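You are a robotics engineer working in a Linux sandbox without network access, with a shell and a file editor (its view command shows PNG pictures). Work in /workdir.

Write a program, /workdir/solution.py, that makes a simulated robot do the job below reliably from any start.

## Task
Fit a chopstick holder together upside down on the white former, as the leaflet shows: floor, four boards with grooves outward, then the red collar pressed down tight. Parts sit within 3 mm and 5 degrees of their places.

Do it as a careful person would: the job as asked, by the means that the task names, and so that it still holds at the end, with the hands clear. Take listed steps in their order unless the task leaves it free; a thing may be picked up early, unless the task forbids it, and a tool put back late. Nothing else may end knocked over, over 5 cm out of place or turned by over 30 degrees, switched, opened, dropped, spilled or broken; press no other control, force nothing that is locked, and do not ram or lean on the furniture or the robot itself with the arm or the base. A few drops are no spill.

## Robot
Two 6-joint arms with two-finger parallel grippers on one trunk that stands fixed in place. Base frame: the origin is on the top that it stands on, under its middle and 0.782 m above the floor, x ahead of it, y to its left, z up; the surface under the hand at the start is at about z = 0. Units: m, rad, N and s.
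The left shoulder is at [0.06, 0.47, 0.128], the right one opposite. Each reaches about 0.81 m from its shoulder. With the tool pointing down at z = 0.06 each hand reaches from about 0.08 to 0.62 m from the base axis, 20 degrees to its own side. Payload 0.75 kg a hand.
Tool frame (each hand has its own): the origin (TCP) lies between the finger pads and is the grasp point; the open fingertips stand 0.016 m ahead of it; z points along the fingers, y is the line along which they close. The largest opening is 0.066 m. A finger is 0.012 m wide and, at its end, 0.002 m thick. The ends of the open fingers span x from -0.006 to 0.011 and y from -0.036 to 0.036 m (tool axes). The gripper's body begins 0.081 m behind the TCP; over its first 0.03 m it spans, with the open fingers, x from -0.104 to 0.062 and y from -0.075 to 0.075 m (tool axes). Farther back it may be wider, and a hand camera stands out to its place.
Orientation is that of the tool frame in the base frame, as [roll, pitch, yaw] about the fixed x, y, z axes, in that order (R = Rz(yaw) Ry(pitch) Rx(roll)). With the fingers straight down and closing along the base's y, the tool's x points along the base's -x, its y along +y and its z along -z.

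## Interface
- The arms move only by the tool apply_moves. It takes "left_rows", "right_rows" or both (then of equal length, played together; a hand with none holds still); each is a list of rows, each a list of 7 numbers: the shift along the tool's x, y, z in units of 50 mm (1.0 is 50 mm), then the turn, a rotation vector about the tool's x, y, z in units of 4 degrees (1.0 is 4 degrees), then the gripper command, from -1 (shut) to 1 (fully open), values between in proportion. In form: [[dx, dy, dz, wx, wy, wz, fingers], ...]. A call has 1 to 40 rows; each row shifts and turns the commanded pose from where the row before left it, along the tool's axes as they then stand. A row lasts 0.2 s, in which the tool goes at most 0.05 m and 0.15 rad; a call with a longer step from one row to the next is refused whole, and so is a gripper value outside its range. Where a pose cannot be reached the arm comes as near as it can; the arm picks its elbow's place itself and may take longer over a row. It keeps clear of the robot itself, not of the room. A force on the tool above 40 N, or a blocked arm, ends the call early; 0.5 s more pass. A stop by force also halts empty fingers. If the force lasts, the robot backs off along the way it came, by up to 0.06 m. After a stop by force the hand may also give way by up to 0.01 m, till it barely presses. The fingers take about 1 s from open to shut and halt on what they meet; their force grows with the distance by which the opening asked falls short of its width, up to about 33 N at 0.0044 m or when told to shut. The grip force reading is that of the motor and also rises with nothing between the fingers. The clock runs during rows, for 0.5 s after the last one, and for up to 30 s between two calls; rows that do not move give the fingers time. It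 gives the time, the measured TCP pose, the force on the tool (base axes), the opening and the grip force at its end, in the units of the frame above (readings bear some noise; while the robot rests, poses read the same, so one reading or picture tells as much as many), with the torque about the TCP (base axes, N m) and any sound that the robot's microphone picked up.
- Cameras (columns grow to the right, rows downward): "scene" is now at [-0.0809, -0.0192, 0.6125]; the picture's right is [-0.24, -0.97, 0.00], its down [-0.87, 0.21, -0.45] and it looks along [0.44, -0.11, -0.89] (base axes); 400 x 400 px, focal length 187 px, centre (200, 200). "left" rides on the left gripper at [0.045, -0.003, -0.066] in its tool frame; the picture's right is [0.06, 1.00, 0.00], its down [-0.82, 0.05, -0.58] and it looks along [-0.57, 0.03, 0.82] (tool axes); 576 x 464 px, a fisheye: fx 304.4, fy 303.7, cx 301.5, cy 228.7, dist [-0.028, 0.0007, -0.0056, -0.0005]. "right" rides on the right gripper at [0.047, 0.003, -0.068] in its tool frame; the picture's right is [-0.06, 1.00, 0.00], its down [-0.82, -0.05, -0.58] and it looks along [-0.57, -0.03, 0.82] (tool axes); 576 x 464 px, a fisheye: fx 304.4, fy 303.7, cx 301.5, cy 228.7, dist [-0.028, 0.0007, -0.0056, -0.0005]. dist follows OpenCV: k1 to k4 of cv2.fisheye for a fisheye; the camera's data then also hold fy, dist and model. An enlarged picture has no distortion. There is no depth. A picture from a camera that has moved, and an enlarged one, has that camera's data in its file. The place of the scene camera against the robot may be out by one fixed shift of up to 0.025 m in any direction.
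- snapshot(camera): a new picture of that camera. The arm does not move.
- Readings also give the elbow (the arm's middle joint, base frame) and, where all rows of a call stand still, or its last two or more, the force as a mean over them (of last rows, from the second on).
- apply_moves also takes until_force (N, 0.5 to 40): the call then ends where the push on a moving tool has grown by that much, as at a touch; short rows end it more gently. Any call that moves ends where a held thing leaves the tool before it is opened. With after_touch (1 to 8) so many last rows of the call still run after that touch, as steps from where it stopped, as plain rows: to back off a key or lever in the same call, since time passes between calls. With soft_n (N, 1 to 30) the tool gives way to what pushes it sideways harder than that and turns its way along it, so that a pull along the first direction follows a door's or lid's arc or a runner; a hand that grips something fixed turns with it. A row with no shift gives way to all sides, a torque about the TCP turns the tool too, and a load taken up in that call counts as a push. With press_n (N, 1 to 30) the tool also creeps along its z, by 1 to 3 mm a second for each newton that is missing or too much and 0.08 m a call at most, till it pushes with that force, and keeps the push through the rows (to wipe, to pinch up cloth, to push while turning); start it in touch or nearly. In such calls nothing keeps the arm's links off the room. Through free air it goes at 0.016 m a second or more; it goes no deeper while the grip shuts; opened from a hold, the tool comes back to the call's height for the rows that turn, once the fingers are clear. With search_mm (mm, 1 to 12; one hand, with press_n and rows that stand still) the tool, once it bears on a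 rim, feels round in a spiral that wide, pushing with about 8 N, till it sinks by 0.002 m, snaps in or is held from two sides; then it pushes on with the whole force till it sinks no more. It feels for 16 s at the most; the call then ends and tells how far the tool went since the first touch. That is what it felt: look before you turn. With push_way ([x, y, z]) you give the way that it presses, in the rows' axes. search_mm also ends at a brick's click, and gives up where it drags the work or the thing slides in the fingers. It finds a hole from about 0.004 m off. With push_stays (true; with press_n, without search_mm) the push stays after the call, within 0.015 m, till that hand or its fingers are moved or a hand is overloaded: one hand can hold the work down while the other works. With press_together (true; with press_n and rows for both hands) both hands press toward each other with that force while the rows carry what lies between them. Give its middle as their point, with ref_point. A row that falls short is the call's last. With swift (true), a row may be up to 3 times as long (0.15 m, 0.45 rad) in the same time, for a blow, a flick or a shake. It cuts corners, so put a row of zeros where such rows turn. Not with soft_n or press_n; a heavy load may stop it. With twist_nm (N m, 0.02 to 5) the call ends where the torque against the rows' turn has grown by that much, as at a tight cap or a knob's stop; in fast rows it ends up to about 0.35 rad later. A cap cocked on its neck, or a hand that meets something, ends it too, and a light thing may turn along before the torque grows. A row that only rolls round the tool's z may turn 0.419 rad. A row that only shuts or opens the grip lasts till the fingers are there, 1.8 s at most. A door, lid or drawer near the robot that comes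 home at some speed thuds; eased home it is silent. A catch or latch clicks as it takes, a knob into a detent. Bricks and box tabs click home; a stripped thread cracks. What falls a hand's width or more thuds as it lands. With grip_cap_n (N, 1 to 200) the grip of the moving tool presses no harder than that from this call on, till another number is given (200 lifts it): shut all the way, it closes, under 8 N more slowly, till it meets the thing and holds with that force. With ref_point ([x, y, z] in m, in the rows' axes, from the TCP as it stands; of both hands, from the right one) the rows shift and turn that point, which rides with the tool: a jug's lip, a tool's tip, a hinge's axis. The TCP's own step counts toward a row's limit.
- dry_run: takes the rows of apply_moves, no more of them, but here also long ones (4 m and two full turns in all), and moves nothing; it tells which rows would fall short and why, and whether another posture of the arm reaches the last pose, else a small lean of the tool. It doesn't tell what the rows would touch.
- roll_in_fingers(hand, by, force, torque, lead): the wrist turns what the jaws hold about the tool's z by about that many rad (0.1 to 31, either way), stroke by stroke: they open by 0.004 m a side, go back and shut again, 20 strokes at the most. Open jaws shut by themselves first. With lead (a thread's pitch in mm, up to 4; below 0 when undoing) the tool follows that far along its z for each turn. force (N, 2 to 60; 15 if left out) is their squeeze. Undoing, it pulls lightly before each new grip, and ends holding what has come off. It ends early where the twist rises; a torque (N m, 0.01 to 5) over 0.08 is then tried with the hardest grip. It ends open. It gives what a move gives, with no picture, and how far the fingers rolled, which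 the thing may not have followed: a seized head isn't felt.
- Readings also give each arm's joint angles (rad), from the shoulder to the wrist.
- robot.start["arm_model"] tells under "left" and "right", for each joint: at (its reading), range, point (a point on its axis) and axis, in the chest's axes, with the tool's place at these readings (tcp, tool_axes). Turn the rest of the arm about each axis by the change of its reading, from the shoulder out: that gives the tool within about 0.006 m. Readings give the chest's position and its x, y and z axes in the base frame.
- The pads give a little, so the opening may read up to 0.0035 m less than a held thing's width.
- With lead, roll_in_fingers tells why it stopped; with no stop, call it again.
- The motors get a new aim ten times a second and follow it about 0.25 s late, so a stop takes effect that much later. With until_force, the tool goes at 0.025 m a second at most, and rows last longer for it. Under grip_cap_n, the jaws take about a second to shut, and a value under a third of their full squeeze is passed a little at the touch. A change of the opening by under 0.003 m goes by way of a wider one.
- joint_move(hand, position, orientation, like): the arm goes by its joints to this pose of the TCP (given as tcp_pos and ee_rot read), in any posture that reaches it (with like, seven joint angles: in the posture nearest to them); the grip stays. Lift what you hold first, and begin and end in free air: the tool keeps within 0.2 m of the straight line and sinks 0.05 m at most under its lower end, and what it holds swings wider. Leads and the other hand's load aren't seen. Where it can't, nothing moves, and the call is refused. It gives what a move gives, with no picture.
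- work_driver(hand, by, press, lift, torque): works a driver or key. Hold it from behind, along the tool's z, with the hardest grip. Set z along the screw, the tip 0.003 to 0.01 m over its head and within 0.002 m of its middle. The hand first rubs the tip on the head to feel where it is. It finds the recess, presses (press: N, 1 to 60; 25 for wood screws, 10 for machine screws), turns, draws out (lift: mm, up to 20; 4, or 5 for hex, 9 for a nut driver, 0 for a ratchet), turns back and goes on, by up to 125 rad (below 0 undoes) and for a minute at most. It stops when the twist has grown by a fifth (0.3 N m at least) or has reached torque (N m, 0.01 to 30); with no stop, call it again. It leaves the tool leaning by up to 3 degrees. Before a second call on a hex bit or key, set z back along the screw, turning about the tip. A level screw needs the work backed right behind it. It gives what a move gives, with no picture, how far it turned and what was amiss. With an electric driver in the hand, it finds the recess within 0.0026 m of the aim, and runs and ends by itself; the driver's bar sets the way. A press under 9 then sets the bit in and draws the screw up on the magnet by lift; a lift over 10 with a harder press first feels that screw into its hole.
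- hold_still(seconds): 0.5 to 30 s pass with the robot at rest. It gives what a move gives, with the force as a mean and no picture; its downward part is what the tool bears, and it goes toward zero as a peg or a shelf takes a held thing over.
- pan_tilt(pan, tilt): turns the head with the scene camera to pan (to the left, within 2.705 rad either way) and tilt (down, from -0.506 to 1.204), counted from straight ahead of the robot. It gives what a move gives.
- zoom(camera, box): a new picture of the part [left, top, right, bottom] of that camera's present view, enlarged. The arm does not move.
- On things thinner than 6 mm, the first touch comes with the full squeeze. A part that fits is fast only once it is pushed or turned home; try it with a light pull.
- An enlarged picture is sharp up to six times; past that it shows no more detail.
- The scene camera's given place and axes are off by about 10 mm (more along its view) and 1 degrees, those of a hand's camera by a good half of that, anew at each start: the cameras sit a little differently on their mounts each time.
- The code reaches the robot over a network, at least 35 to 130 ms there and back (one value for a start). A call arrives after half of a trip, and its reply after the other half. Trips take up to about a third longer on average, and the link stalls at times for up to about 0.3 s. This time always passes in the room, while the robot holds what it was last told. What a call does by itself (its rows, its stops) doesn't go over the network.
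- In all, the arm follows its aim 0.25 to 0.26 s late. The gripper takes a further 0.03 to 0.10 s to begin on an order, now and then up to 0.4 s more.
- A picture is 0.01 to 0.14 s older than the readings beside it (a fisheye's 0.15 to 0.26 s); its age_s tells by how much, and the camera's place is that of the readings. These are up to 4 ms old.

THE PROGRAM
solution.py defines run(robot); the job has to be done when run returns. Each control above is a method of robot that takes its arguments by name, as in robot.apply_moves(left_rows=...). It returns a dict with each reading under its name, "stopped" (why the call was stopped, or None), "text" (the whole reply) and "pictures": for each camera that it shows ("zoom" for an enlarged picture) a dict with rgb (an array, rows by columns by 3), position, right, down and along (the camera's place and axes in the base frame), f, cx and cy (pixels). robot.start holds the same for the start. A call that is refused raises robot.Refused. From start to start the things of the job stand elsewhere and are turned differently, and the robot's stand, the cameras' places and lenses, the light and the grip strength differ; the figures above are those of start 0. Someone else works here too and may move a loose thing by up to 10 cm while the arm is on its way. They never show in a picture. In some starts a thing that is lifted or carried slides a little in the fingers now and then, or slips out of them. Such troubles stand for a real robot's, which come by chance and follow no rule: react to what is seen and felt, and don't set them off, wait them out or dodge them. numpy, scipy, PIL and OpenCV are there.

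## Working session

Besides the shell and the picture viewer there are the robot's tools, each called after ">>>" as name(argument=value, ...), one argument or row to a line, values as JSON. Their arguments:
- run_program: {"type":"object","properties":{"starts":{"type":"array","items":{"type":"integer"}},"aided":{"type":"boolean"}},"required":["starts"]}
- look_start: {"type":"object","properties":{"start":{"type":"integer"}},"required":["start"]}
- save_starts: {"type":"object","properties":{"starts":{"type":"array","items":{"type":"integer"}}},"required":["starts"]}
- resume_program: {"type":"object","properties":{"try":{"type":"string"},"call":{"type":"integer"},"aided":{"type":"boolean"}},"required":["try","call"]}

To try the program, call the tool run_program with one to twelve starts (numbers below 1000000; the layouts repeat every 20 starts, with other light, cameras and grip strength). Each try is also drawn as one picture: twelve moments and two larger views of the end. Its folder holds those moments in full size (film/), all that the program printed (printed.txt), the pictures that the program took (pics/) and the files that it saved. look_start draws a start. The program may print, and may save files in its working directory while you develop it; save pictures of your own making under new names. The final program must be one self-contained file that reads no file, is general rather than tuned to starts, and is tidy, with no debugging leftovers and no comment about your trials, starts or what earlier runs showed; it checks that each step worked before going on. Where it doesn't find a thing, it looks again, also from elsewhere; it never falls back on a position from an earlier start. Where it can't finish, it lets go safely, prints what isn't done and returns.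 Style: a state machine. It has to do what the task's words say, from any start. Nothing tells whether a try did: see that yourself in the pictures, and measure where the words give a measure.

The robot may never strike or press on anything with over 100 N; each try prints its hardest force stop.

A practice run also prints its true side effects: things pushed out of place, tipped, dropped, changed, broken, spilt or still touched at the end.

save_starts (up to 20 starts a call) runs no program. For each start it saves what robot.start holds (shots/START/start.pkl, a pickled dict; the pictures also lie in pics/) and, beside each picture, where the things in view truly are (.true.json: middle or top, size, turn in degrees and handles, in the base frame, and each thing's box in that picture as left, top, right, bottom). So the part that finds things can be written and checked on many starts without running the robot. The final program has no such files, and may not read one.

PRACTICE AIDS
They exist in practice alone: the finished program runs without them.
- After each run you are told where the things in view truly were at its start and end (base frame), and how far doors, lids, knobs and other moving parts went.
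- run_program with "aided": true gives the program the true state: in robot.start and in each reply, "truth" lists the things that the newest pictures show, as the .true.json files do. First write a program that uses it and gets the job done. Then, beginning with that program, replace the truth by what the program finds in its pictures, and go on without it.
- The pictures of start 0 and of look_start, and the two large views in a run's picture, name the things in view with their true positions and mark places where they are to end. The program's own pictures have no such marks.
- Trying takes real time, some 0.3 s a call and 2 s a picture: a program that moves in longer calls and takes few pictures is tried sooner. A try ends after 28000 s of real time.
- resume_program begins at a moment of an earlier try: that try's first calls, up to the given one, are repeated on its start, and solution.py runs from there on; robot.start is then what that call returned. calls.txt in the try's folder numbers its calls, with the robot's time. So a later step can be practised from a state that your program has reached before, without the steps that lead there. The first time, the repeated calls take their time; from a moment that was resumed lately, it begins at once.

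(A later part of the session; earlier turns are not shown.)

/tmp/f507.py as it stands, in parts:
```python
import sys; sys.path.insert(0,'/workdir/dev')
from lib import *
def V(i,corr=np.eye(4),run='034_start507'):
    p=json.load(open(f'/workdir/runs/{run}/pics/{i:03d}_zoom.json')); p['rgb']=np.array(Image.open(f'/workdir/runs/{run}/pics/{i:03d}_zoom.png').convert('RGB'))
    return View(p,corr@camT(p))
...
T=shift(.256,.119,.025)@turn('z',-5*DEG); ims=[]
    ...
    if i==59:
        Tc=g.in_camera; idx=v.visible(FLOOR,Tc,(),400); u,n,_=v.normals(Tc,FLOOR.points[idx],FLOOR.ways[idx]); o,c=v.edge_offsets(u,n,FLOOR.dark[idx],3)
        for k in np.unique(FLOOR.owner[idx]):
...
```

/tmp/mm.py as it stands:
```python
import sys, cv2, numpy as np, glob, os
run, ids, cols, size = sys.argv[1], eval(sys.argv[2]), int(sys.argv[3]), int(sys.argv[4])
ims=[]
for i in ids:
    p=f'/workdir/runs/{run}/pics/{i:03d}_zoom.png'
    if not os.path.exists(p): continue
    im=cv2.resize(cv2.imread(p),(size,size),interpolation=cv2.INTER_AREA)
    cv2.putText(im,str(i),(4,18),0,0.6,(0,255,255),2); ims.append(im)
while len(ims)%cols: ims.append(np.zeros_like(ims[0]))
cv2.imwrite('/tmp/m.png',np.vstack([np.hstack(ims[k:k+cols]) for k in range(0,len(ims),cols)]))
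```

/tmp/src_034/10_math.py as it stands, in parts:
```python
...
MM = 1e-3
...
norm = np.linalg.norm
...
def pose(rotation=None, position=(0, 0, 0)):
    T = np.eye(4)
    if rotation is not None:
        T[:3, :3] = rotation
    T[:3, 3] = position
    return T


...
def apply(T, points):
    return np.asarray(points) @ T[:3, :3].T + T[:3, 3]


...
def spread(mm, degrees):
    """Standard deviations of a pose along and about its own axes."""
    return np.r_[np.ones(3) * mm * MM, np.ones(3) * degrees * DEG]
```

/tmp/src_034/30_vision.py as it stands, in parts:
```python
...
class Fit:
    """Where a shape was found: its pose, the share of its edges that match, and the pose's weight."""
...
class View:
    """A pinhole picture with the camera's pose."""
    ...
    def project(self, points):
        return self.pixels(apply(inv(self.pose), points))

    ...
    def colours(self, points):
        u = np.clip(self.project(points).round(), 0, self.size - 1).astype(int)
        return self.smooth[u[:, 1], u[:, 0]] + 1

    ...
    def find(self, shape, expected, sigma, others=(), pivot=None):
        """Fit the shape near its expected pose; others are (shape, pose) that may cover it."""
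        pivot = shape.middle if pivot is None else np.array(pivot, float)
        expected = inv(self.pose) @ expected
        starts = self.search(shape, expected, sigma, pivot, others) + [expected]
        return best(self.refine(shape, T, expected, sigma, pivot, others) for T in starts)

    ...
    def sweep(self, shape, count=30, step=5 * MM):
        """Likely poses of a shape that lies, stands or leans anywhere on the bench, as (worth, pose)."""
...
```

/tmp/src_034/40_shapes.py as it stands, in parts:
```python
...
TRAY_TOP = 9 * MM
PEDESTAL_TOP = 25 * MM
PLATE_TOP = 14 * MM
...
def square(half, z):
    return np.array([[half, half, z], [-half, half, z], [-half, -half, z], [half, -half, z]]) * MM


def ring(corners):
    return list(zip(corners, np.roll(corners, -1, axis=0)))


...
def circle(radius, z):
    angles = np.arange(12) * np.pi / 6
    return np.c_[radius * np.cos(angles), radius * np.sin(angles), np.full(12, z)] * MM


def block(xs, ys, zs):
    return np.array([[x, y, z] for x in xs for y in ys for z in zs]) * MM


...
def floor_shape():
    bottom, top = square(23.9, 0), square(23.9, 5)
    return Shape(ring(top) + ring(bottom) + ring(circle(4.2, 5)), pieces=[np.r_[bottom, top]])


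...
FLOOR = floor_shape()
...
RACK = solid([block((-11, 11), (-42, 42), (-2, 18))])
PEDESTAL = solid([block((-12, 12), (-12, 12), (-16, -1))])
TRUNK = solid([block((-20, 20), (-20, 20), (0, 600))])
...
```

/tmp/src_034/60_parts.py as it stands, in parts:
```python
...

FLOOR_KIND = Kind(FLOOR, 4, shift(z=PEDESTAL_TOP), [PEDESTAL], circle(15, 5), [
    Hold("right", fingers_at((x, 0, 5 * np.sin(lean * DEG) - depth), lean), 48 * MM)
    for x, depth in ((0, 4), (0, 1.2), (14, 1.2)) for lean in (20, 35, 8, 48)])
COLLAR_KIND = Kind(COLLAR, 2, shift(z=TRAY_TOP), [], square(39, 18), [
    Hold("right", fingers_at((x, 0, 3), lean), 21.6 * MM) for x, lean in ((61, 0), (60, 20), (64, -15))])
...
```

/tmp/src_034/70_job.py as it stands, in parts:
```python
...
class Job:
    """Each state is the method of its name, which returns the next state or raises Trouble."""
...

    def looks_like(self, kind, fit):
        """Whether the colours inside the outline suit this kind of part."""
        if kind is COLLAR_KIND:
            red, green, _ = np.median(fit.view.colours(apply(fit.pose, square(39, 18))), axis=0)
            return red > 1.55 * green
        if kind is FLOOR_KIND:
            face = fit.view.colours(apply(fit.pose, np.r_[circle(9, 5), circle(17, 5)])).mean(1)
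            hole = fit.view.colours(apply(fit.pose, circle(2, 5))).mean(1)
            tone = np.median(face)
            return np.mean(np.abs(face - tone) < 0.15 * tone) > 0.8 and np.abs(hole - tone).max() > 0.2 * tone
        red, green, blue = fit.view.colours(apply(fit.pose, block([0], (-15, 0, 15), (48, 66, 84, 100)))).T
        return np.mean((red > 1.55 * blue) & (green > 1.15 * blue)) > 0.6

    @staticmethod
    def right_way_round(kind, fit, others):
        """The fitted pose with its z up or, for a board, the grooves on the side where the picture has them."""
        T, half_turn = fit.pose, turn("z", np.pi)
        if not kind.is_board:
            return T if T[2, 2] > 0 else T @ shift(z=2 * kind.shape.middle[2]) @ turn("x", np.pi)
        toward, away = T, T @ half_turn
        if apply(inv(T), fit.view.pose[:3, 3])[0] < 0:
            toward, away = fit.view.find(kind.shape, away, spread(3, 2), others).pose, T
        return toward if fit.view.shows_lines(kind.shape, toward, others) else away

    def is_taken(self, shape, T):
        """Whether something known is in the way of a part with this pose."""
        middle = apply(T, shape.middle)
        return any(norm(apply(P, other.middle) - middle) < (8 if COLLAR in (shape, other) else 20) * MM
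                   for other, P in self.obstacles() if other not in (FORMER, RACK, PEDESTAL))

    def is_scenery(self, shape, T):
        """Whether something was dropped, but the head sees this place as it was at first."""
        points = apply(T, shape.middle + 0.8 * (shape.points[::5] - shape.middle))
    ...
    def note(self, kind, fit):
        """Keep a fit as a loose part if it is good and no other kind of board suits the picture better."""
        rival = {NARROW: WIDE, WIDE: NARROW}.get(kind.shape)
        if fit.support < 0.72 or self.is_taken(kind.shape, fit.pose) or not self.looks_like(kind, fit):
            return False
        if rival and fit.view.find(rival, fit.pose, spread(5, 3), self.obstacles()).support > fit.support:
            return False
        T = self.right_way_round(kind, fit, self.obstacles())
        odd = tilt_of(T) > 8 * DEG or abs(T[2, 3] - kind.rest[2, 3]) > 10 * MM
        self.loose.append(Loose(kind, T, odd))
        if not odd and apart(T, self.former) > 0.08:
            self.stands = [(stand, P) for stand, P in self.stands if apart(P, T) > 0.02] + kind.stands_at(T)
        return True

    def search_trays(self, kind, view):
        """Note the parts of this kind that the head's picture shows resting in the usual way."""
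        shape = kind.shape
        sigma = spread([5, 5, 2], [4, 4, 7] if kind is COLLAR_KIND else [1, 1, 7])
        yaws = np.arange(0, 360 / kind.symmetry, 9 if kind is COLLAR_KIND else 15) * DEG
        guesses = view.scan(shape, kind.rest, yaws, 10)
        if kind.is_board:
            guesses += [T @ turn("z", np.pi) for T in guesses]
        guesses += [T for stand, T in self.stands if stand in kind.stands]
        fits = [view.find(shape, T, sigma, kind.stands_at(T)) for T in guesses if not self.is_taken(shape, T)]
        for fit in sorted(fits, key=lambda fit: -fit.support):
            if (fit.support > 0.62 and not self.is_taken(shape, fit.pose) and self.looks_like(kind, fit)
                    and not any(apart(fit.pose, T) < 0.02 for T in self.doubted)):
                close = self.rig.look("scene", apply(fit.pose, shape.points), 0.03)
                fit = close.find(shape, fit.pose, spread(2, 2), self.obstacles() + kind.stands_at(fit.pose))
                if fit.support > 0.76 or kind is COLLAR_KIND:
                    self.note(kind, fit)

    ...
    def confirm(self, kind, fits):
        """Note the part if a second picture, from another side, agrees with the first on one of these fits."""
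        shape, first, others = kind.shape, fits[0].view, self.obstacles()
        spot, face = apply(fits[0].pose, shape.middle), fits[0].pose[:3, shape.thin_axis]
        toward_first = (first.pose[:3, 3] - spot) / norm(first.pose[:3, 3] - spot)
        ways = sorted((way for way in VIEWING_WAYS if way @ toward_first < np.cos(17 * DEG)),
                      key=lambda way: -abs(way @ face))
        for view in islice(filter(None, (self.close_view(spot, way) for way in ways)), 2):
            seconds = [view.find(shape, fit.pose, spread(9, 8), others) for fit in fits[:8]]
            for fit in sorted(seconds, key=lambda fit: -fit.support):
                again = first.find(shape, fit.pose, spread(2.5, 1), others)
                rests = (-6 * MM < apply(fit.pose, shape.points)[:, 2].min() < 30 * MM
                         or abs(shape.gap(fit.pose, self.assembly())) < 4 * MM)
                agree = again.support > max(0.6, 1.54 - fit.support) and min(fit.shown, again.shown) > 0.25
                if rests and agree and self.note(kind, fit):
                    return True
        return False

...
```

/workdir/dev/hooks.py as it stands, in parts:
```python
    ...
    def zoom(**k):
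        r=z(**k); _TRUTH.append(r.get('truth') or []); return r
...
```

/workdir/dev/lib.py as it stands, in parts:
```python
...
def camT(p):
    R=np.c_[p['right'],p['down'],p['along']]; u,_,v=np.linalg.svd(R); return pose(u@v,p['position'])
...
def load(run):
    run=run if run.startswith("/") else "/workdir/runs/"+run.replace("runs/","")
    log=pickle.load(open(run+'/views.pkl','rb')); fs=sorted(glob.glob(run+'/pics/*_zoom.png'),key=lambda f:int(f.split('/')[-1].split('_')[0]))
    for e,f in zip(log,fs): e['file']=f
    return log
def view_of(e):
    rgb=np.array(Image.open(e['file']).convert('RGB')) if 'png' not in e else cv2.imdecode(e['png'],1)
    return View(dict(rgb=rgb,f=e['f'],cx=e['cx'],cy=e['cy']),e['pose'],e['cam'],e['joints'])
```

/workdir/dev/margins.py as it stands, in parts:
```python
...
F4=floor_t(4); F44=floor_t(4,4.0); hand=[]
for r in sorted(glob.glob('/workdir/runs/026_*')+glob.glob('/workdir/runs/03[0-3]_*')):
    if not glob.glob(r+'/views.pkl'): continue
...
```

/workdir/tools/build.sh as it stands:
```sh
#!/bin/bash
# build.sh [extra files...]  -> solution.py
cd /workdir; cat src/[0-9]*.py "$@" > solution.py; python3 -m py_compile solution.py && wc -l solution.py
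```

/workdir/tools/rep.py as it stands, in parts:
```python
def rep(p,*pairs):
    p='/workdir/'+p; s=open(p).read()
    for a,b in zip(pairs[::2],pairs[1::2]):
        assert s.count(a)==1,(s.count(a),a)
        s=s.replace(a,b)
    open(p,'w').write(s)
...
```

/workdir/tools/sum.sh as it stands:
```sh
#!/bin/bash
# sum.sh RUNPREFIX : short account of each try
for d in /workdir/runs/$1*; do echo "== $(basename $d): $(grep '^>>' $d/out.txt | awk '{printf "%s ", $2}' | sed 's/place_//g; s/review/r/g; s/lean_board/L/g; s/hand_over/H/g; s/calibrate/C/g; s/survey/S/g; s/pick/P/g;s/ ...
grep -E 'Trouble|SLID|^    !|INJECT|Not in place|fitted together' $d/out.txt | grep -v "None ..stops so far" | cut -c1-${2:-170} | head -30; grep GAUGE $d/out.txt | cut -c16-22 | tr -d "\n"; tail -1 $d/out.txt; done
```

View /tmp/m.png

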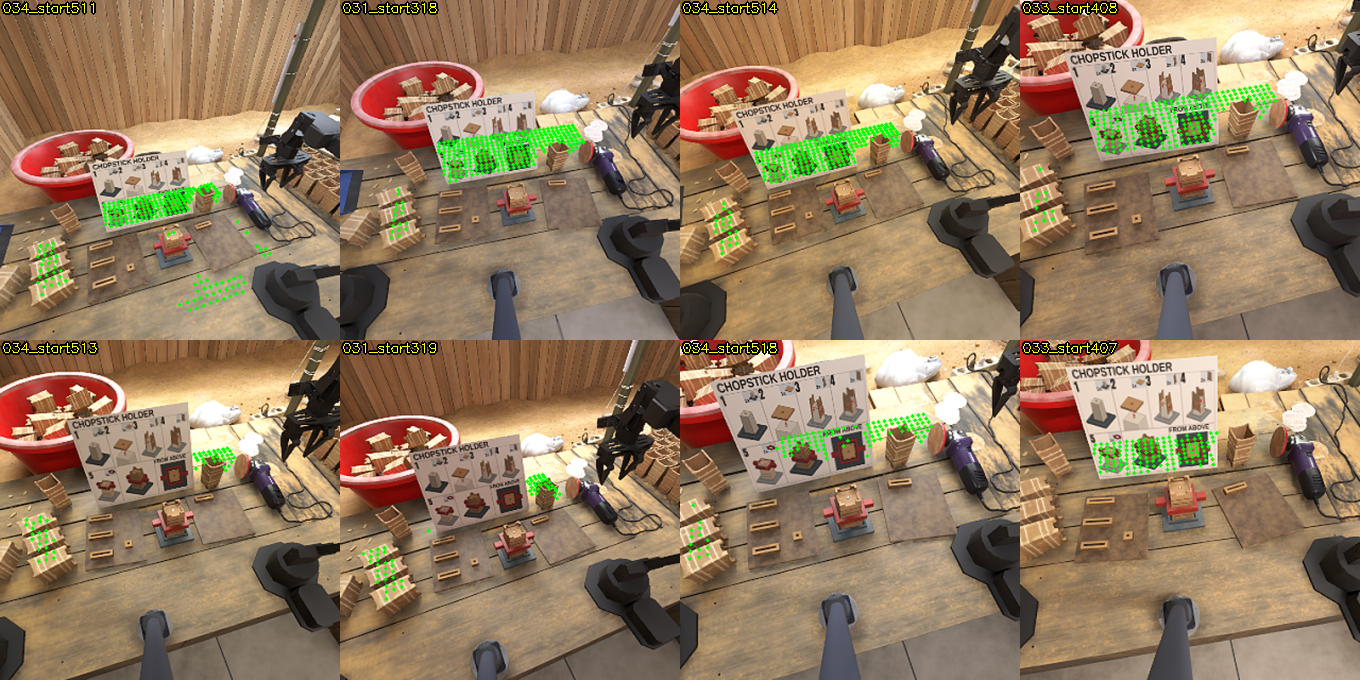

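```bash
cd /workdir && python3 - <<'E'
import sys; sys.path.insert(0,'tools')
from rep import rep
rep('src/40_shapes.py','PEDESTAL_TOP = 25 * MM','PEDESTAL_TOP = 26 * MM',
 'square(23.9, 0), square(23.9, 5)','square(23.9, 0), square(23.9, 4)',
 'ring(circle(4.2, 5))','ring(circle(4.1, 4))',
 'block((-12, 12), (-12, 12), (-16, -1))','block((-12, 12), (-12, 12), (-17, -1.5))')
rep('src/60_parts.py','circle(15, 5)','circle(15, 4)')
rep('src/70_job.py','''            face = fit.view.colours(apply(fit.pose, np.r_[circle(9, 5), circle(17, 5)])).mean(1)
            hole = fit.view.colours(apply(fit.pose, circle(2, 5))).mean(1)
            tone = np.median(face)
            return np.mean(np.abs(face - tone) < 0.15 * tone) > 0.8 and np.abs(hole - tone).max() > 0.2 * tone
''','''            face = fit.view.colours(apply(fit.pose, np.r_[circle(9, 4), circle(17, 4)])).mean(1)
            hole = fit.view.colours(apply(fit.pose, circle(2, 4))).mean(1)
            tone = np.median(face)
            return (np.mean(np.abs(face - tone) < 0.15 * tone) > 0.8 and np.abs(hole - tone).max() > 0.2 * tone
                    and not self.is_framed_in_red(fit))
''','''    def looks_like(self, kind, fit):''','''    @staticmethod
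    def is_framed_in_red(fit):
        """Whether a floor has the collar's red all round it, as the one drawn on the leaflet has."""
        def redness(half):
            corners = square(half, 4)
            outline = np.concatenate([np.linspace(a, b, 3, endpoint=False) for a, b in ring(corners)])
            red, green, _ = fit.view.colours(apply(fit.pose, outline)).T + 10
            return red / green

        return np.median(np.max([redness(half) for half in (28, 33, 38)], axis=0)) > 1.3 * np.median(redness(15))

    def looks_like(self, kind, fit):''',
'''"""Keep a fit as a loose part if it is good and no other kind of board suits the picture better."""''',
'''"""Keep a fit as a loose part if its colours suit and no other kind of board suits the picture better."""''',
'if fit.support < 0.72 or self.is_taken(kind.shape, fit.pose)','if self.is_taken(kind.shape, fit.pose)',
'if fit.support > 0.76 or kind is COLLAR_KIND:','if fit.support > (0.76 if kind.is_board else 0.66):',
'''                agree = again.support > max(0.6, 1.54 - fit.support) and min(fit.shown, again.shown) > 0.25
                if rests and agree and self.note(kind, fit):''',
'''                agree = again.support > max(0.6, 1.54 - fit.support) and min(fit.shown, again.shown) > 0.25
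                if fit.support > 0.72 and rests and agree and self.note(kind, fit):''')
E
cat > dev/redring.py <<'E'
"""redness round real floors and round the leaflet's drawing"""
import sys; sys.path.insert(0,'/workdir/dev')
from lib import *
def ratio(fit):
    def redness(half):
        outline = np.concatenate([np.linspace(a, b, 3, endpoint=False) for a, b in ring(square(half,4))])
        red, green, _ = fit.view.colours(apply(fit.pose, outline)).T + 10
        return red / green
    return np.median(np.max([redness(half) for half in (28, 33, 38)], axis=0)) / np.median(redness(15))
def V(i,run,corr=np.eye(4)):
    p=json.load(open(f'{run}/pics/{i:03d}_zoom.json')); p['rgb']=np.array(Image.open(f'{run}/pics/{i:03d}_zoom.png').convert('RGB'))
    return View(p,corr@camT(p))
real=[]
for r in sorted(glob.glob('/workdir/runs/02[469]_*')+glob.glob('/workdir/runs/03[0-3]_*')):
    if not glob.glob(r+'/views.pkl'): continue
    for i,e in enumerate(load(r)):
        fs=[f for f in e['fits'] if f['shape']=='FLOOR' and f['support']>.62]
        if e['tag']!='survey' or not fs: continue
        v=view_of(e)
        for f in fs:
            fit=Fit(v,f['in_camera'],f['support'],0,1); real.append((ratio(fit),fit.support,*fit.pose[:2,3]))
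real=np.array(real); near=(real[:,2]<.48)&(real[:,1]>.75)
print('near',near.sum(),np.sort(real[near,0])[-8:]); print('far',np.sort(real[real[:,2]>.5,0])[::-1][:40])
run='/workdir/runs/034_start507'
for i,c,h in ((57,(382-280,14),13),(77,(998-840,414-280),24),(82,(392-270,164),22),(135,(141,411-270),18)):
    v=V(i,run); u=np.array(c)*v.size[0]/(280 if i<80 else 270)
    fits=[v.find(FLOOR,T,spread(6,9)) for w,T in v.sweep(FLOOR) if norm(v.project(T[:3,3])-u)<25]
    print(i,[(round(f.support,2),round(ratio(f),2),bool(Job.is_framed_in_red(f))) for f in fits if f.support>.55])
E
python3 dev/redring.py 2>&1 | sed 's/np.float[0-9]*//g'; python3 /tmp/f507.py | grep -E "^(56|59|109) "
```

```text
near 170 [1.01 1.01 1.01 1.02 1.03 1.03 1.14 1.61]
far [1.87 1.85 1.85 1.83 1.83 1.82 1.82 1.72 1.13 1.13 1.12 1.07 1.07 1.05 1.04 1.03 1.03 1.02 1.02 1.02 1.02 1.02 1.02 1.01 1.01 1.01 1.01 1.01 1.01 1.01 1.01 1.01 1.01 1.01 1.01 1.01 1.01 1.01 1.01
 1.01]
57 [((0.9), (1.82), True), ((0.87), (1.85), True), ((0.87), (1.86), True), ((0.87), (1.85), True), ((0.9), (1.87), True), ((0.9), (1.87), True)]
77 [((0.69), (1.9), True), ((0.62), (1.9), True), ((0.7), (1.9), True), ((0.68), (1.9), True), ((0.9), (1.9), True), ((0.89), (1.9), True)]
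82 [((0.77), (1.89), True), ((0.78), (1.89), True), ((0.77), (1.9), True), ((0.77), (1.9), True), ((0.85), (1.9), True), ((0.85), (1.9), True), ((0.66), (1.89), True)]
135 [((0.66), (1.89), True), ((0.67), (1.88), True), ((0.69), (1.89), True), ((0.68), (1.88), True), ((0.67), (1.88), True), ((0.67), (1.88), True)]
56 0.8224633438034954 0.8241737832930639  256.02  120.50   25.28    0.34   -0.72   -5.03
59 0.753408141772563 0.7522075518193415  255.97  120.49   25.37   -0.24   -0.96   -5.66
109 0.7535762258750535 0.7525769761177117  255.97  120.49   25.38   -0.24   -0.95   -5.65
```

```bash
cd /workdir && sed -i 's/axis=0)) > 1.3 \* np.median(redness(15))/axis=0)) > 1.4 * np.median(redness(15))/' src/70_job.py && sed -i "s/^run='.*/print(real[near\&(real[:,0]>1.1)]); sys.exit()/" dev/redring.py && python3 dev/redring.py | tail -2; ls runs/034_start515/pics | grep zoom.png | cut -c1-3 | tr '\n' ' '; python3 - <<'E'
import json,glob
out=[]
for f in sorted(glob.glob('/workdir/runs/034_start515/pics/*zoom.json')):
    p=json.load(open(f))
    if p['position'][2]>.55: out.append(f.split('/')[-1][:3])
print('\nhead',' '.join(out))
E
```

```text
[[ 1.14  0.8   0.44 -0.12]
 [ 1.61  0.81  0.44 -0.12]]
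006 007 010 014 018 023 026 030 038 041 045 050 055 056 057 058 059 060 061 062 063 064 065 066 068 069 070 071 072 073 074 075 080 085 091 095 099 103 105 112 115 120 125 129 134 136 143 146 152 165 171 174 178 181 185 188 191 194 205 209 211 222 225 227 233 247 253 256 262 265 268 271 275 278 288 292 294 297 304 309 311 317 330 336 341 343 346 349 352 356 360 369 375 377 379 381 386 398 411 425 430 433 439 447 448 451 455 458 459 460 461 464 468 474 475 479 482 485 486 487 488 491 493 497 500 504 508 516 518 520 522 529 532 535 538 546 549 551 553 555 557 559 561 565 568 571 574 
head 006 007 055 056 057 058 059 060 061 062 063 064 065 066 068 069 070 071 072 073 074 075 447 448 458 459 460 461 474 475 485 486 487 488 546 549 551 553 555 557 559 561
```

```bash
cd /workdir && python3 /tmp/mm.py 034_start515 "[57,430,439,460,461,464,468,488,491,500]" 5 250; sed -i "s/real.append((ratio(fit),fit.support,\*fit.pose\[:2,3\]))/real.append((ratio(fit),fit.support,*fit.pose[:2,3])); (real[-1][0]>1.1 and real[-1][2]<.48 and fit.support>.75) and print(r[-12:],i,e['cam'],sh(fit.pose))/" dev/redring.py; python3 dev/redring.py | head -2
```

```text
032_start205 18 scene  442.51 -115.60   25.48   -0.02   -0.09   -3.48
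033_start405 12 scene  441.54 -116.11   25.60   -0.01   -0.08   -4.06
```

View /tmp/m.png

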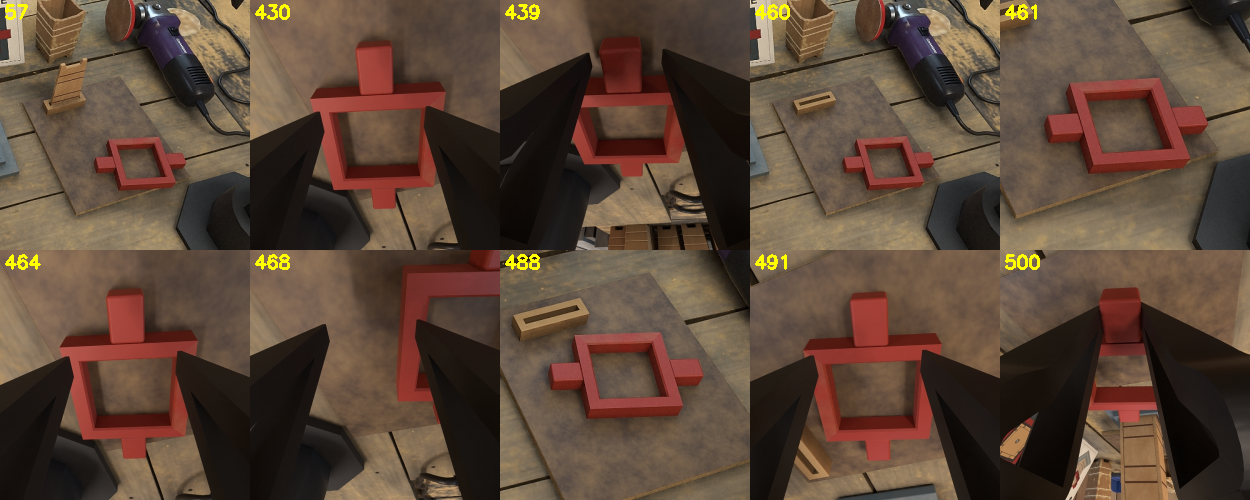

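```bash
cd /workdir && cat > dev/nofloor.py <<'E'

_st=Job.search_trays
def _st2(self,kind,view):
    if kind is not FLOOR_KIND: _st(self,kind,view)
Job.search_trays=_st2
E
bash tools/build.sh dev/hooks.py dev/nofloor.py
```

```text
1988 solution.py
```

>>> run_program(
  starts=[507,307,405],
)

```text
start 507: the program ran to its end; ended at 722 s after 460 calls; force stops 0; side effects: none; picture: runs/035_start507/film.png
truly, at the start (base frame, m): narrow side board middle [0.239, 0.216, 0.068], turned -95.0 degrees; narrow side board middle [0.381, -0.238, 0.068], turned -79.0 degrees; wide side board middle [0.399, 0.201, 0.068], turned -95.0 degrees; wide side board middle [0.319, 0.209, 0.068], turned -95.0 degrees; floor piece middle [0.256, 0.119, 0.028], turned -95.0 degrees; clamping collar middle [0.234, -0.321, 0.018], turned -141.0 degrees; grinder switch middle [0.448, -0.496, 0.068], slid to -0.0 (shut 0.0, open 0.012); angle grinder middle [0.414, -0.487, 0.034], turned -4.0 degrees; speed dial middle [0.339, -0.518, 0.025], turned to 90.0 degrees (shut 0.0, open 180.0); sanding pad middle [0.535, -0.432, 0.049], turned to -0.0 degrees (shut 0.0, open 360.0); mounted sanding disc middle [0.535, -0.422, 0.05], turned -4.0 degrees; rough wooden holder middle [0.285, 0.37, 0.032], turned -160.0 degrees; rough wooden holder middle [0.37, 0.39, 0.032], turned -162.0 degrees; rough wooden holder middle [0.525, -0.281, 0.059], turned -82.0 degrees; parts board middle [0.305, -0.289, 0.014], turned -79.0 degrees; rough wooden holder middle [0.455, 0.415, 0.032], turned -157.0 degrees
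truly, at the end (base frame, m): narrow side board middle [0.325, -0.021, 0.073], turned 180.0 degrees; narrow side board middle [0.325, -0.079, 0.073], turned 0.0 degrees; wide side board middle [0.354, -0.05, 0.073], turned 90.0 degrees; wide side board middle [0.296, -0.05, 0.073], turned -90.0 degrees; floor piece middle [0.325, -0.05, 0.116], turned -90.0 degrees; clamping collar middle [0.325, -0.05, 0.07], turned -90.0 degrees; rough wooden holder middle [0.285, 0.37, 0.032], turned -160.0 degrees; grinder switch middle [0.448, -0.496, 0.068], slid to -0.0 (shut 0.0, open 0.012); speed dial middle [0.339, -0.518, 0.025], turned to 90.0 degrees (shut 0.0, open 180.0); rough wooden holder middle [0.37, 0.39, 0.032], turned -162.0 degrees; angle grinder middle [0.414, -0.487, 0.034], turned -4.0 degrees; rough wooden holder middle [0.35, 0.54, 0.032], turned -110.0 degrees; rough wooden holder middle [0.455, 0.415, 0.032], turned -157.0 degrees; sanding pad middle [0.535, -0.432, 0.049], turned to -0.0 degrees (shut 0.0, open 360.0); mounted sanding disc middle [0.535, -0.422, 0.05], turned -4.0 degrees; parts board middle [0.305, -0.289, 0.014], turned -79.0 degrees
truly, parts that move: grinder switch slides from 0 (shut) to 12 (open) mm: -0 at the start, -0 to -0 on the way, -0 at the end; speed dial turns from 0 (shut) to 180 (open) degrees: 90 at the start, 90 to 90 on the way, 90 at the end; sanding pad turns from 0 (shut) to 360 (open) degrees: -0 at the start, -0 to -0 on the way, -0 at the end

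start 307: the program ran to its end; ended at 1039 s after 666 calls; force stops 0; side effects: none; picture: runs/035_start307/film.png
truly, at the start (base frame, m): narrow side board middle [0.239, 0.216, 0.068], turned -95.0 degrees; narrow side board middle [0.381, -0.238, 0.068], turned -79.0 degrees; wide side board middle [0.399, 0.201, 0.068], turned -95.0 degrees; wide side board middle [0.319, 0.209, 0.068], turned -95.0 degrees; floor piece middle [0.256, 0.119, 0.028], turned -95.0 degrees; clamping collar middle [0.234, -0.321, 0.018], turned -141.0 degrees; grinder switch middle [0.448, -0.496, 0.068], slid to -0.0 (shut 0.0, open 0.012); angle grinder middle [0.414, -0.487, 0.034], turned -4.0 degrees; speed dial middle [0.339, -0.518, 0.025], turned to 90.0 degrees (shut 0.0, open 180.0); sanding pad middle [0.535, -0.432, 0.049], turned to -0.0 degrees (shut 0.0, open 360.0); mounted sanding disc middle [0.535, -0.422, 0.05], turned -4.0 degrees; rough wooden holder middle [0.525, -0.281, 0.059], turned -82.0 degrees; parts board middle [0.305, -0.289, 0.014], turned -79.0 degrees; rough wooden holder middle [0.285, 0.37, 0.032], turned -160.0 degrees; worn sanding disc middle [0.557, -0.612, -0.021], turned -90.0 degrees; rough wooden holder middle [0.37, 0.39, 0.032], turned -162.0 degrees
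truly, at the end (base frame, m): narrow side board middle [0.325, -0.021, 0.073], turned -180.0 degrees; narrow side board middle [0.325, -0.079, 0.073], turned 0.0 degrees; wide side board middle [0.354, -0.05, 0.073], turned 90.0 degrees; wide side board middle [0.296, -0.05, 0.073], turned -90.0 degrees; floor piece middle [0.325, -0.05, 0.116], turned -90.0 degrees; clamping collar middle [0.325, -0.05, 0.071], turned -90.0 degrees; rough wooden holder middle [0.285, 0.37, 0.032], turned -160.0 degrees; speed dial middle [0.339, -0.518, 0.025], turned to 90.0 degrees (shut 0.0, open 180.0); grinder switch middle [0.448, -0.496, 0.068], slid to -0.0 (shut 0.0, open 0.012); rough wooden holder middle [0.37, 0.39, 0.032], turned -162.0 degrees; angle grinder middle [0.414, -0.487, 0.034], turned -4.0 degrees; rough wooden holder middle [0.35, 0.54, 0.032], turned -110.0 degrees; rough wooden holder middle [0.455, 0.415, 0.032], turned -157.0 degrees; sanding pad middle [0.535, -0.432, 0.049], turned to -0.0 degrees (shut 0.0, open 360.0); mounted sanding disc middle [0.535, -0.422, 0.05], turned -4.0 degrees; parts board middle [0.305, -0.289, 0.014], turned -79.0 degrees
truly, parts that move: grinder switch slides from 0 (shut) to 12 (open) mm: -0 at the start, -0 to -0 on the way, -0 at the end; speed dial turns from 0 (shut) to 180 (open) degrees: 90 at the start, 90 to 90 on the way, 90 at the end; sanding pad turns from 0 (shut) to 360 (open) degrees: -0 at the start, -0 to -0 on the way, -0 at the end

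start 405: the program ran to its end; ended at 653 s after 421 calls; force stops 0; side effects: none; picture: runs/035_start405/film.png
truly, at the start (base frame, m): narrow side board middle [0.185, 0.161, 0.068], turned -87.0 degrees; narrow side board middle [0.347, -0.281, 0.068], turned -93.0 degrees; wide side board middle [0.345, 0.168, 0.068], turned -87.0 degrees; wide side board middle [0.265, 0.164, 0.068], turned -87.0 degrees; floor piece middle [0.214, 0.067, 0.028], turned -87.0 degrees; clamping collar middle [0.233, -0.375, 0.018], turned 58.0 degrees; grinder switch middle [0.398, -0.546, 0.068], slid to -0.0 (shut 0.0, open 0.012); angle grinder middle [0.364, -0.537, 0.034], turned -4.0 degrees; spindle lock button middle [0.48, -0.576, 0.037], slid to -0.0 (shut 0.0, open 0.004); speed dial middle [0.289, -0.568, 0.025], turned to 90.0 degrees (shut 0.0, open 180.0); sanding pad middle [0.485, -0.483, 0.049], turned to -0.0 degrees (shut 0.0, open 360.0); mounted sanding disc middle [0.485, -0.472, 0.05], turned -4.0 degrees; worn sanding disc middle [0.507, -0.662, -0.021], turned -90.0 degrees; rough wooden holder middle [0.235, 0.32, 0.032], turned -160.0 degrees; rough wooden holder middle [0.32, 0.34, 0.032], turned -162.0 degrees; parts board middle [0.262, 0.119, 0.014], turned -87.0 degrees
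truly, at the end (base frame, m): narrow side board middle [0.275, -0.071, 0.073], turned 180.0 degrees; narrow side board middle [0.275, -0.129, 0.073], turned 0.0 degrees; wide side board middle [0.304, -0.1, 0.073], turned 90.0 degrees; wide side board middle [0.246, -0.1, 0.073], turned -90.0 degrees; floor piece middle [0.275, -0.1, 0.116], turned -90.0 degrees; clamping collar middle [0.275, -0.1, 0.071], turned -90.0 degrees; grinder switch middle [0.398, -0.546, 0.068], slid to -0.0 (shut 0.0, open 0.012); rough wooden holder middle [0.32, 0.34, 0.032], turned -162.0 degrees; rough wooden holder middle [0.235, 0.32, 0.032], turned -160.0 degrees; rough wooden holder middle [0.3, 0.49, 0.032], turned -110.0 degrees; angle grinder middle [0.364, -0.537, 0.034], turned -4.0 degrees; speed dial middle [0.289, -0.568, 0.025], turned to 90.0 degrees (shut 0.0, open 180.0); rough wooden holder middle [0.405, 0.365, 0.032], turned -157.0 degrees; sanding pad middle [0.485, -0.483, 0.049], turned to -0.0 degrees (shut 0.0, open 360.0); mounted sanding disc middle [0.485, -0.472, 0.05], turned -4.0 degrees; rough wooden holder middle [0.475, -0.331, 0.059], turned -82.0 degrees
truly, parts that move: grinder switch slides from 0 (shut) to 12 (open) mm: -0 at the start, -0 to -0 on the way, -0 at the end; spindle lock button slides from 0 (shut) to 4 (open) mm: -0 at the start, -0 to -0 on the way, -0 at the end; speed dial turns from 0 (shut) to 180 (open) degrees: 90 at the start, 90 to 90 on the way, 90 at the end; sanding pad turns from 0 (shut) to 360 (open) degrees: -0 at the start, -0 to -0 on the way, -0 at the end
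```

```bash
cd /workdir; bash tools/sum.sh 035 130; for r in runs/035_*; do echo $r; grep -E "^>>" $r/out.txt | sed -n 2,5p | tr '\n' ';'; echo; grep -m1 LOOSE $r/out.txt | grep -o "('FLOOR[^)]*)"; grep -m1 REVIEW $r/out.txt; grep -m4 "held vs seat" $r/out.txt | cut -c1-70; done
```

```text
== 035_start307: C S P floor r P REC r S P board r S P H board r L r S P H board r L r S P H board REC r L r S P board r L r L r L r L r S P collar r G press r G finish 
   SLID FLOOR pic 34 [ 1.4   0.17 -3.63] [-0.38  0.75  0.4 ] tips now [ 0.82  0.05 -6.59]
    ! call 102 right at [372.6 -239.5 165.0 | -17.6 173.2 1.3] ["right joints allow a turn about the tool's z of: [2.443, -3.491]"
Trouble in PICK: stopped in row 7 (right hand): the held thing left the tool; the commanded pose is now the measured one
   SLID NARROW pic 73 [-0.23  0.03  3.75] [ 0.07  0.21 -0.05] tips now [ 3.19 -0.03 98.3 ]
   SLID WIDE pic 157 [0.01 0.02 6.55] [0.07 0.46 0.03] tips now [  2.65   0.   112.82]
    ! call 400 right at [364.2 -48.9 164.5 | 179.7 0.6 -2.7] ["right joints allow a turn about the tool's z of: [5.236, -0.873]", 
Trouble in PLACE_BOARD: stopped in row 4 (right hand): the held thing left the tool; the commanded pose is now the measured one
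   SLID WIDE pic 185 [0.23 0.67 2.58] [-0.01  0.21  0.01] tips now [ 2.68  0.07 97.51]
The holder is fitted together.
 71.89  70.92 cpu 165 s, 234 pictures
== 035_start405: C S P floor r P board r P H board r L r P H board r L r P H board r L r L r P collar r G press r G finish 
   SLID WIDE pic 65 [-0.03  0.02  5.24] [-0.02  0.43 -0.07] tips now [  1.71  -0.06 107.18]
   SLID WIDE pic 74 [ 0.15 -0.41  7.34] [ 0.17 -0.95 -0.01] tips now [-6.31  0.07 79.56]
The holder is fitted together.
 71.94  71.22 cpu 59 s, 115 pictures
== 035_start507: C S P floor r P board r P H board r L r P H board r L r P H board r L r P collar REC r S P collar r G press r G finish 
   SLID WIDE pic 70 [ 0.39 -0.81  0.08] [-0.17  3.26  0.25] tips now [-5.32  0.04 70.82]
   SLID COLLAR pic 101 [-4.63 -0.63 50.57] [-0.05 -1.31 -1.3 ] tips now [56.38  0.08 53.87]
    ! call 355 right at [185.6 -355.9 82.3 | -60.1 167.9 0.8] ["right joints allow a turn about the tool's z of: [2.967, -3.142]",
Trouble in PLACE_COLLAR: stopped in row 1 (right hand): the held thing left the tool; the commanded pose is now the measured one
The holder is fitted together.
 71.53  70.54 cpu 67 s, 139 pictures
runs/035_start307
>> survey floor call 40 pic 12 t 70.5;>> pick floor call 64 pic 31 t 105.2;>> place_floor floor call 76 pic 35 t 120.2;>> review right narrow board call 87 pic 38 t 131.7;
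('FLOOR', '[248.7 120.3 23.7 | -0.2 -4.1 84.4]', False)
   REVIEW [0.3 0.3 1.3|-0.1 -0.2 -0.3]
    = held vs seat [0.5 1.2 24.7 | -0.1 -0.9 -0.1] [2.7, 2.6, 0.2]
    = held vs seat [0.1 -0.4 8.9 | -0.2 -0.1 0.5] [0.3, 1.0, 1.8]
    = held vs seat [-0.1 -0.1 8.2 | -0.1 0.1 0.0] [1.6, 1.7, 4.2]
    = held vs seat [13.8 0.0 18.2 | 0.0 2.3 0.4] [3.8, 4.0, 0.6]
runs/035_start405
>> survey floor call 40 pic 12 t 71.0;>> pick floor call 57 pic 24 t 107.3;>> place_floor floor call 74 pic 28 t 130.7;>> review right narrow board call 85 pic 31 t 142.3;
('FLOOR', '[214.2 65.9 25.9 | 0.2 -1.3 92.2]', False)
   REVIEW [0.3 -0.4 1.3|0.4 -0.0 -0.0]
    = held vs seat [0.3 -0.1 28.4 | -0.2 -0.4 0.0] [1.2, 2.6, 1.3]
    = held vs seat [0.4 -0.3 7.7 | -0.1 -0.2 -0.0] [-1.1, -1.9, 1.5]
    = held vs seat [0.1 -0.3 6.0 | -0.0 -0.1 -0.1] [0.6, 1.0, 0.7]
    = held vs seat [13.3 0.3 22.7 | 0.0 2.4 0.2] [2.2, 3.7, 0.4]
runs/035_start507
>> survey floor call 40 pic 12 t 73.9;>> pick floor call 66 pic 33 t 111.2;>> place_floor floor call 79 pic 37 t 127.9;>> review right narrow board call 90 pic 40 t 140.3;
('FLOOR', '[247.4 118.2 25.9 | -0.5 -2.4 84.6]', False)
   REVIEW [-0.2 0.2 1.2|0.9 0.6 -0.3]
    = held vs seat [0.8 1.1 22.7 | -0.5 -0.8 0.3] [3.3, 2.2, 0.7]
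    = held vs seat [0.2 -0.5 8.3 | -0.1 -0.0 0.2] [2.1, 2.7, -0.3]
    = held vs seat [0.5 -0.2 6.8 | 0.0 -0.0 0.3] [1.2, 2.2, 1.4]
    = held vs seat [14.0 -0.5 21.4 | 0.2 2.0 0.3] [2.4, 3.8, -0.4]
```

```bash
cd /workdir && for r in runs/033_*; do grep -m3 "held vs seat" $r/out.txt | tail -1 | awk '{printf "%s ", $7}'; done; echo; bash tools/build.sh && cp solution.py /tmp/solution_036.py && grep -nE "open\(|pickle|truth|hooks|_LOG|imwrite" solution.py; awk 'length>120' solution.py
```

```text
7.3 0.5 7.1 4.4 4.6 6.3 3.3 8.2 7.2 6.0 8.4 7.4 
1903 solution.py
```

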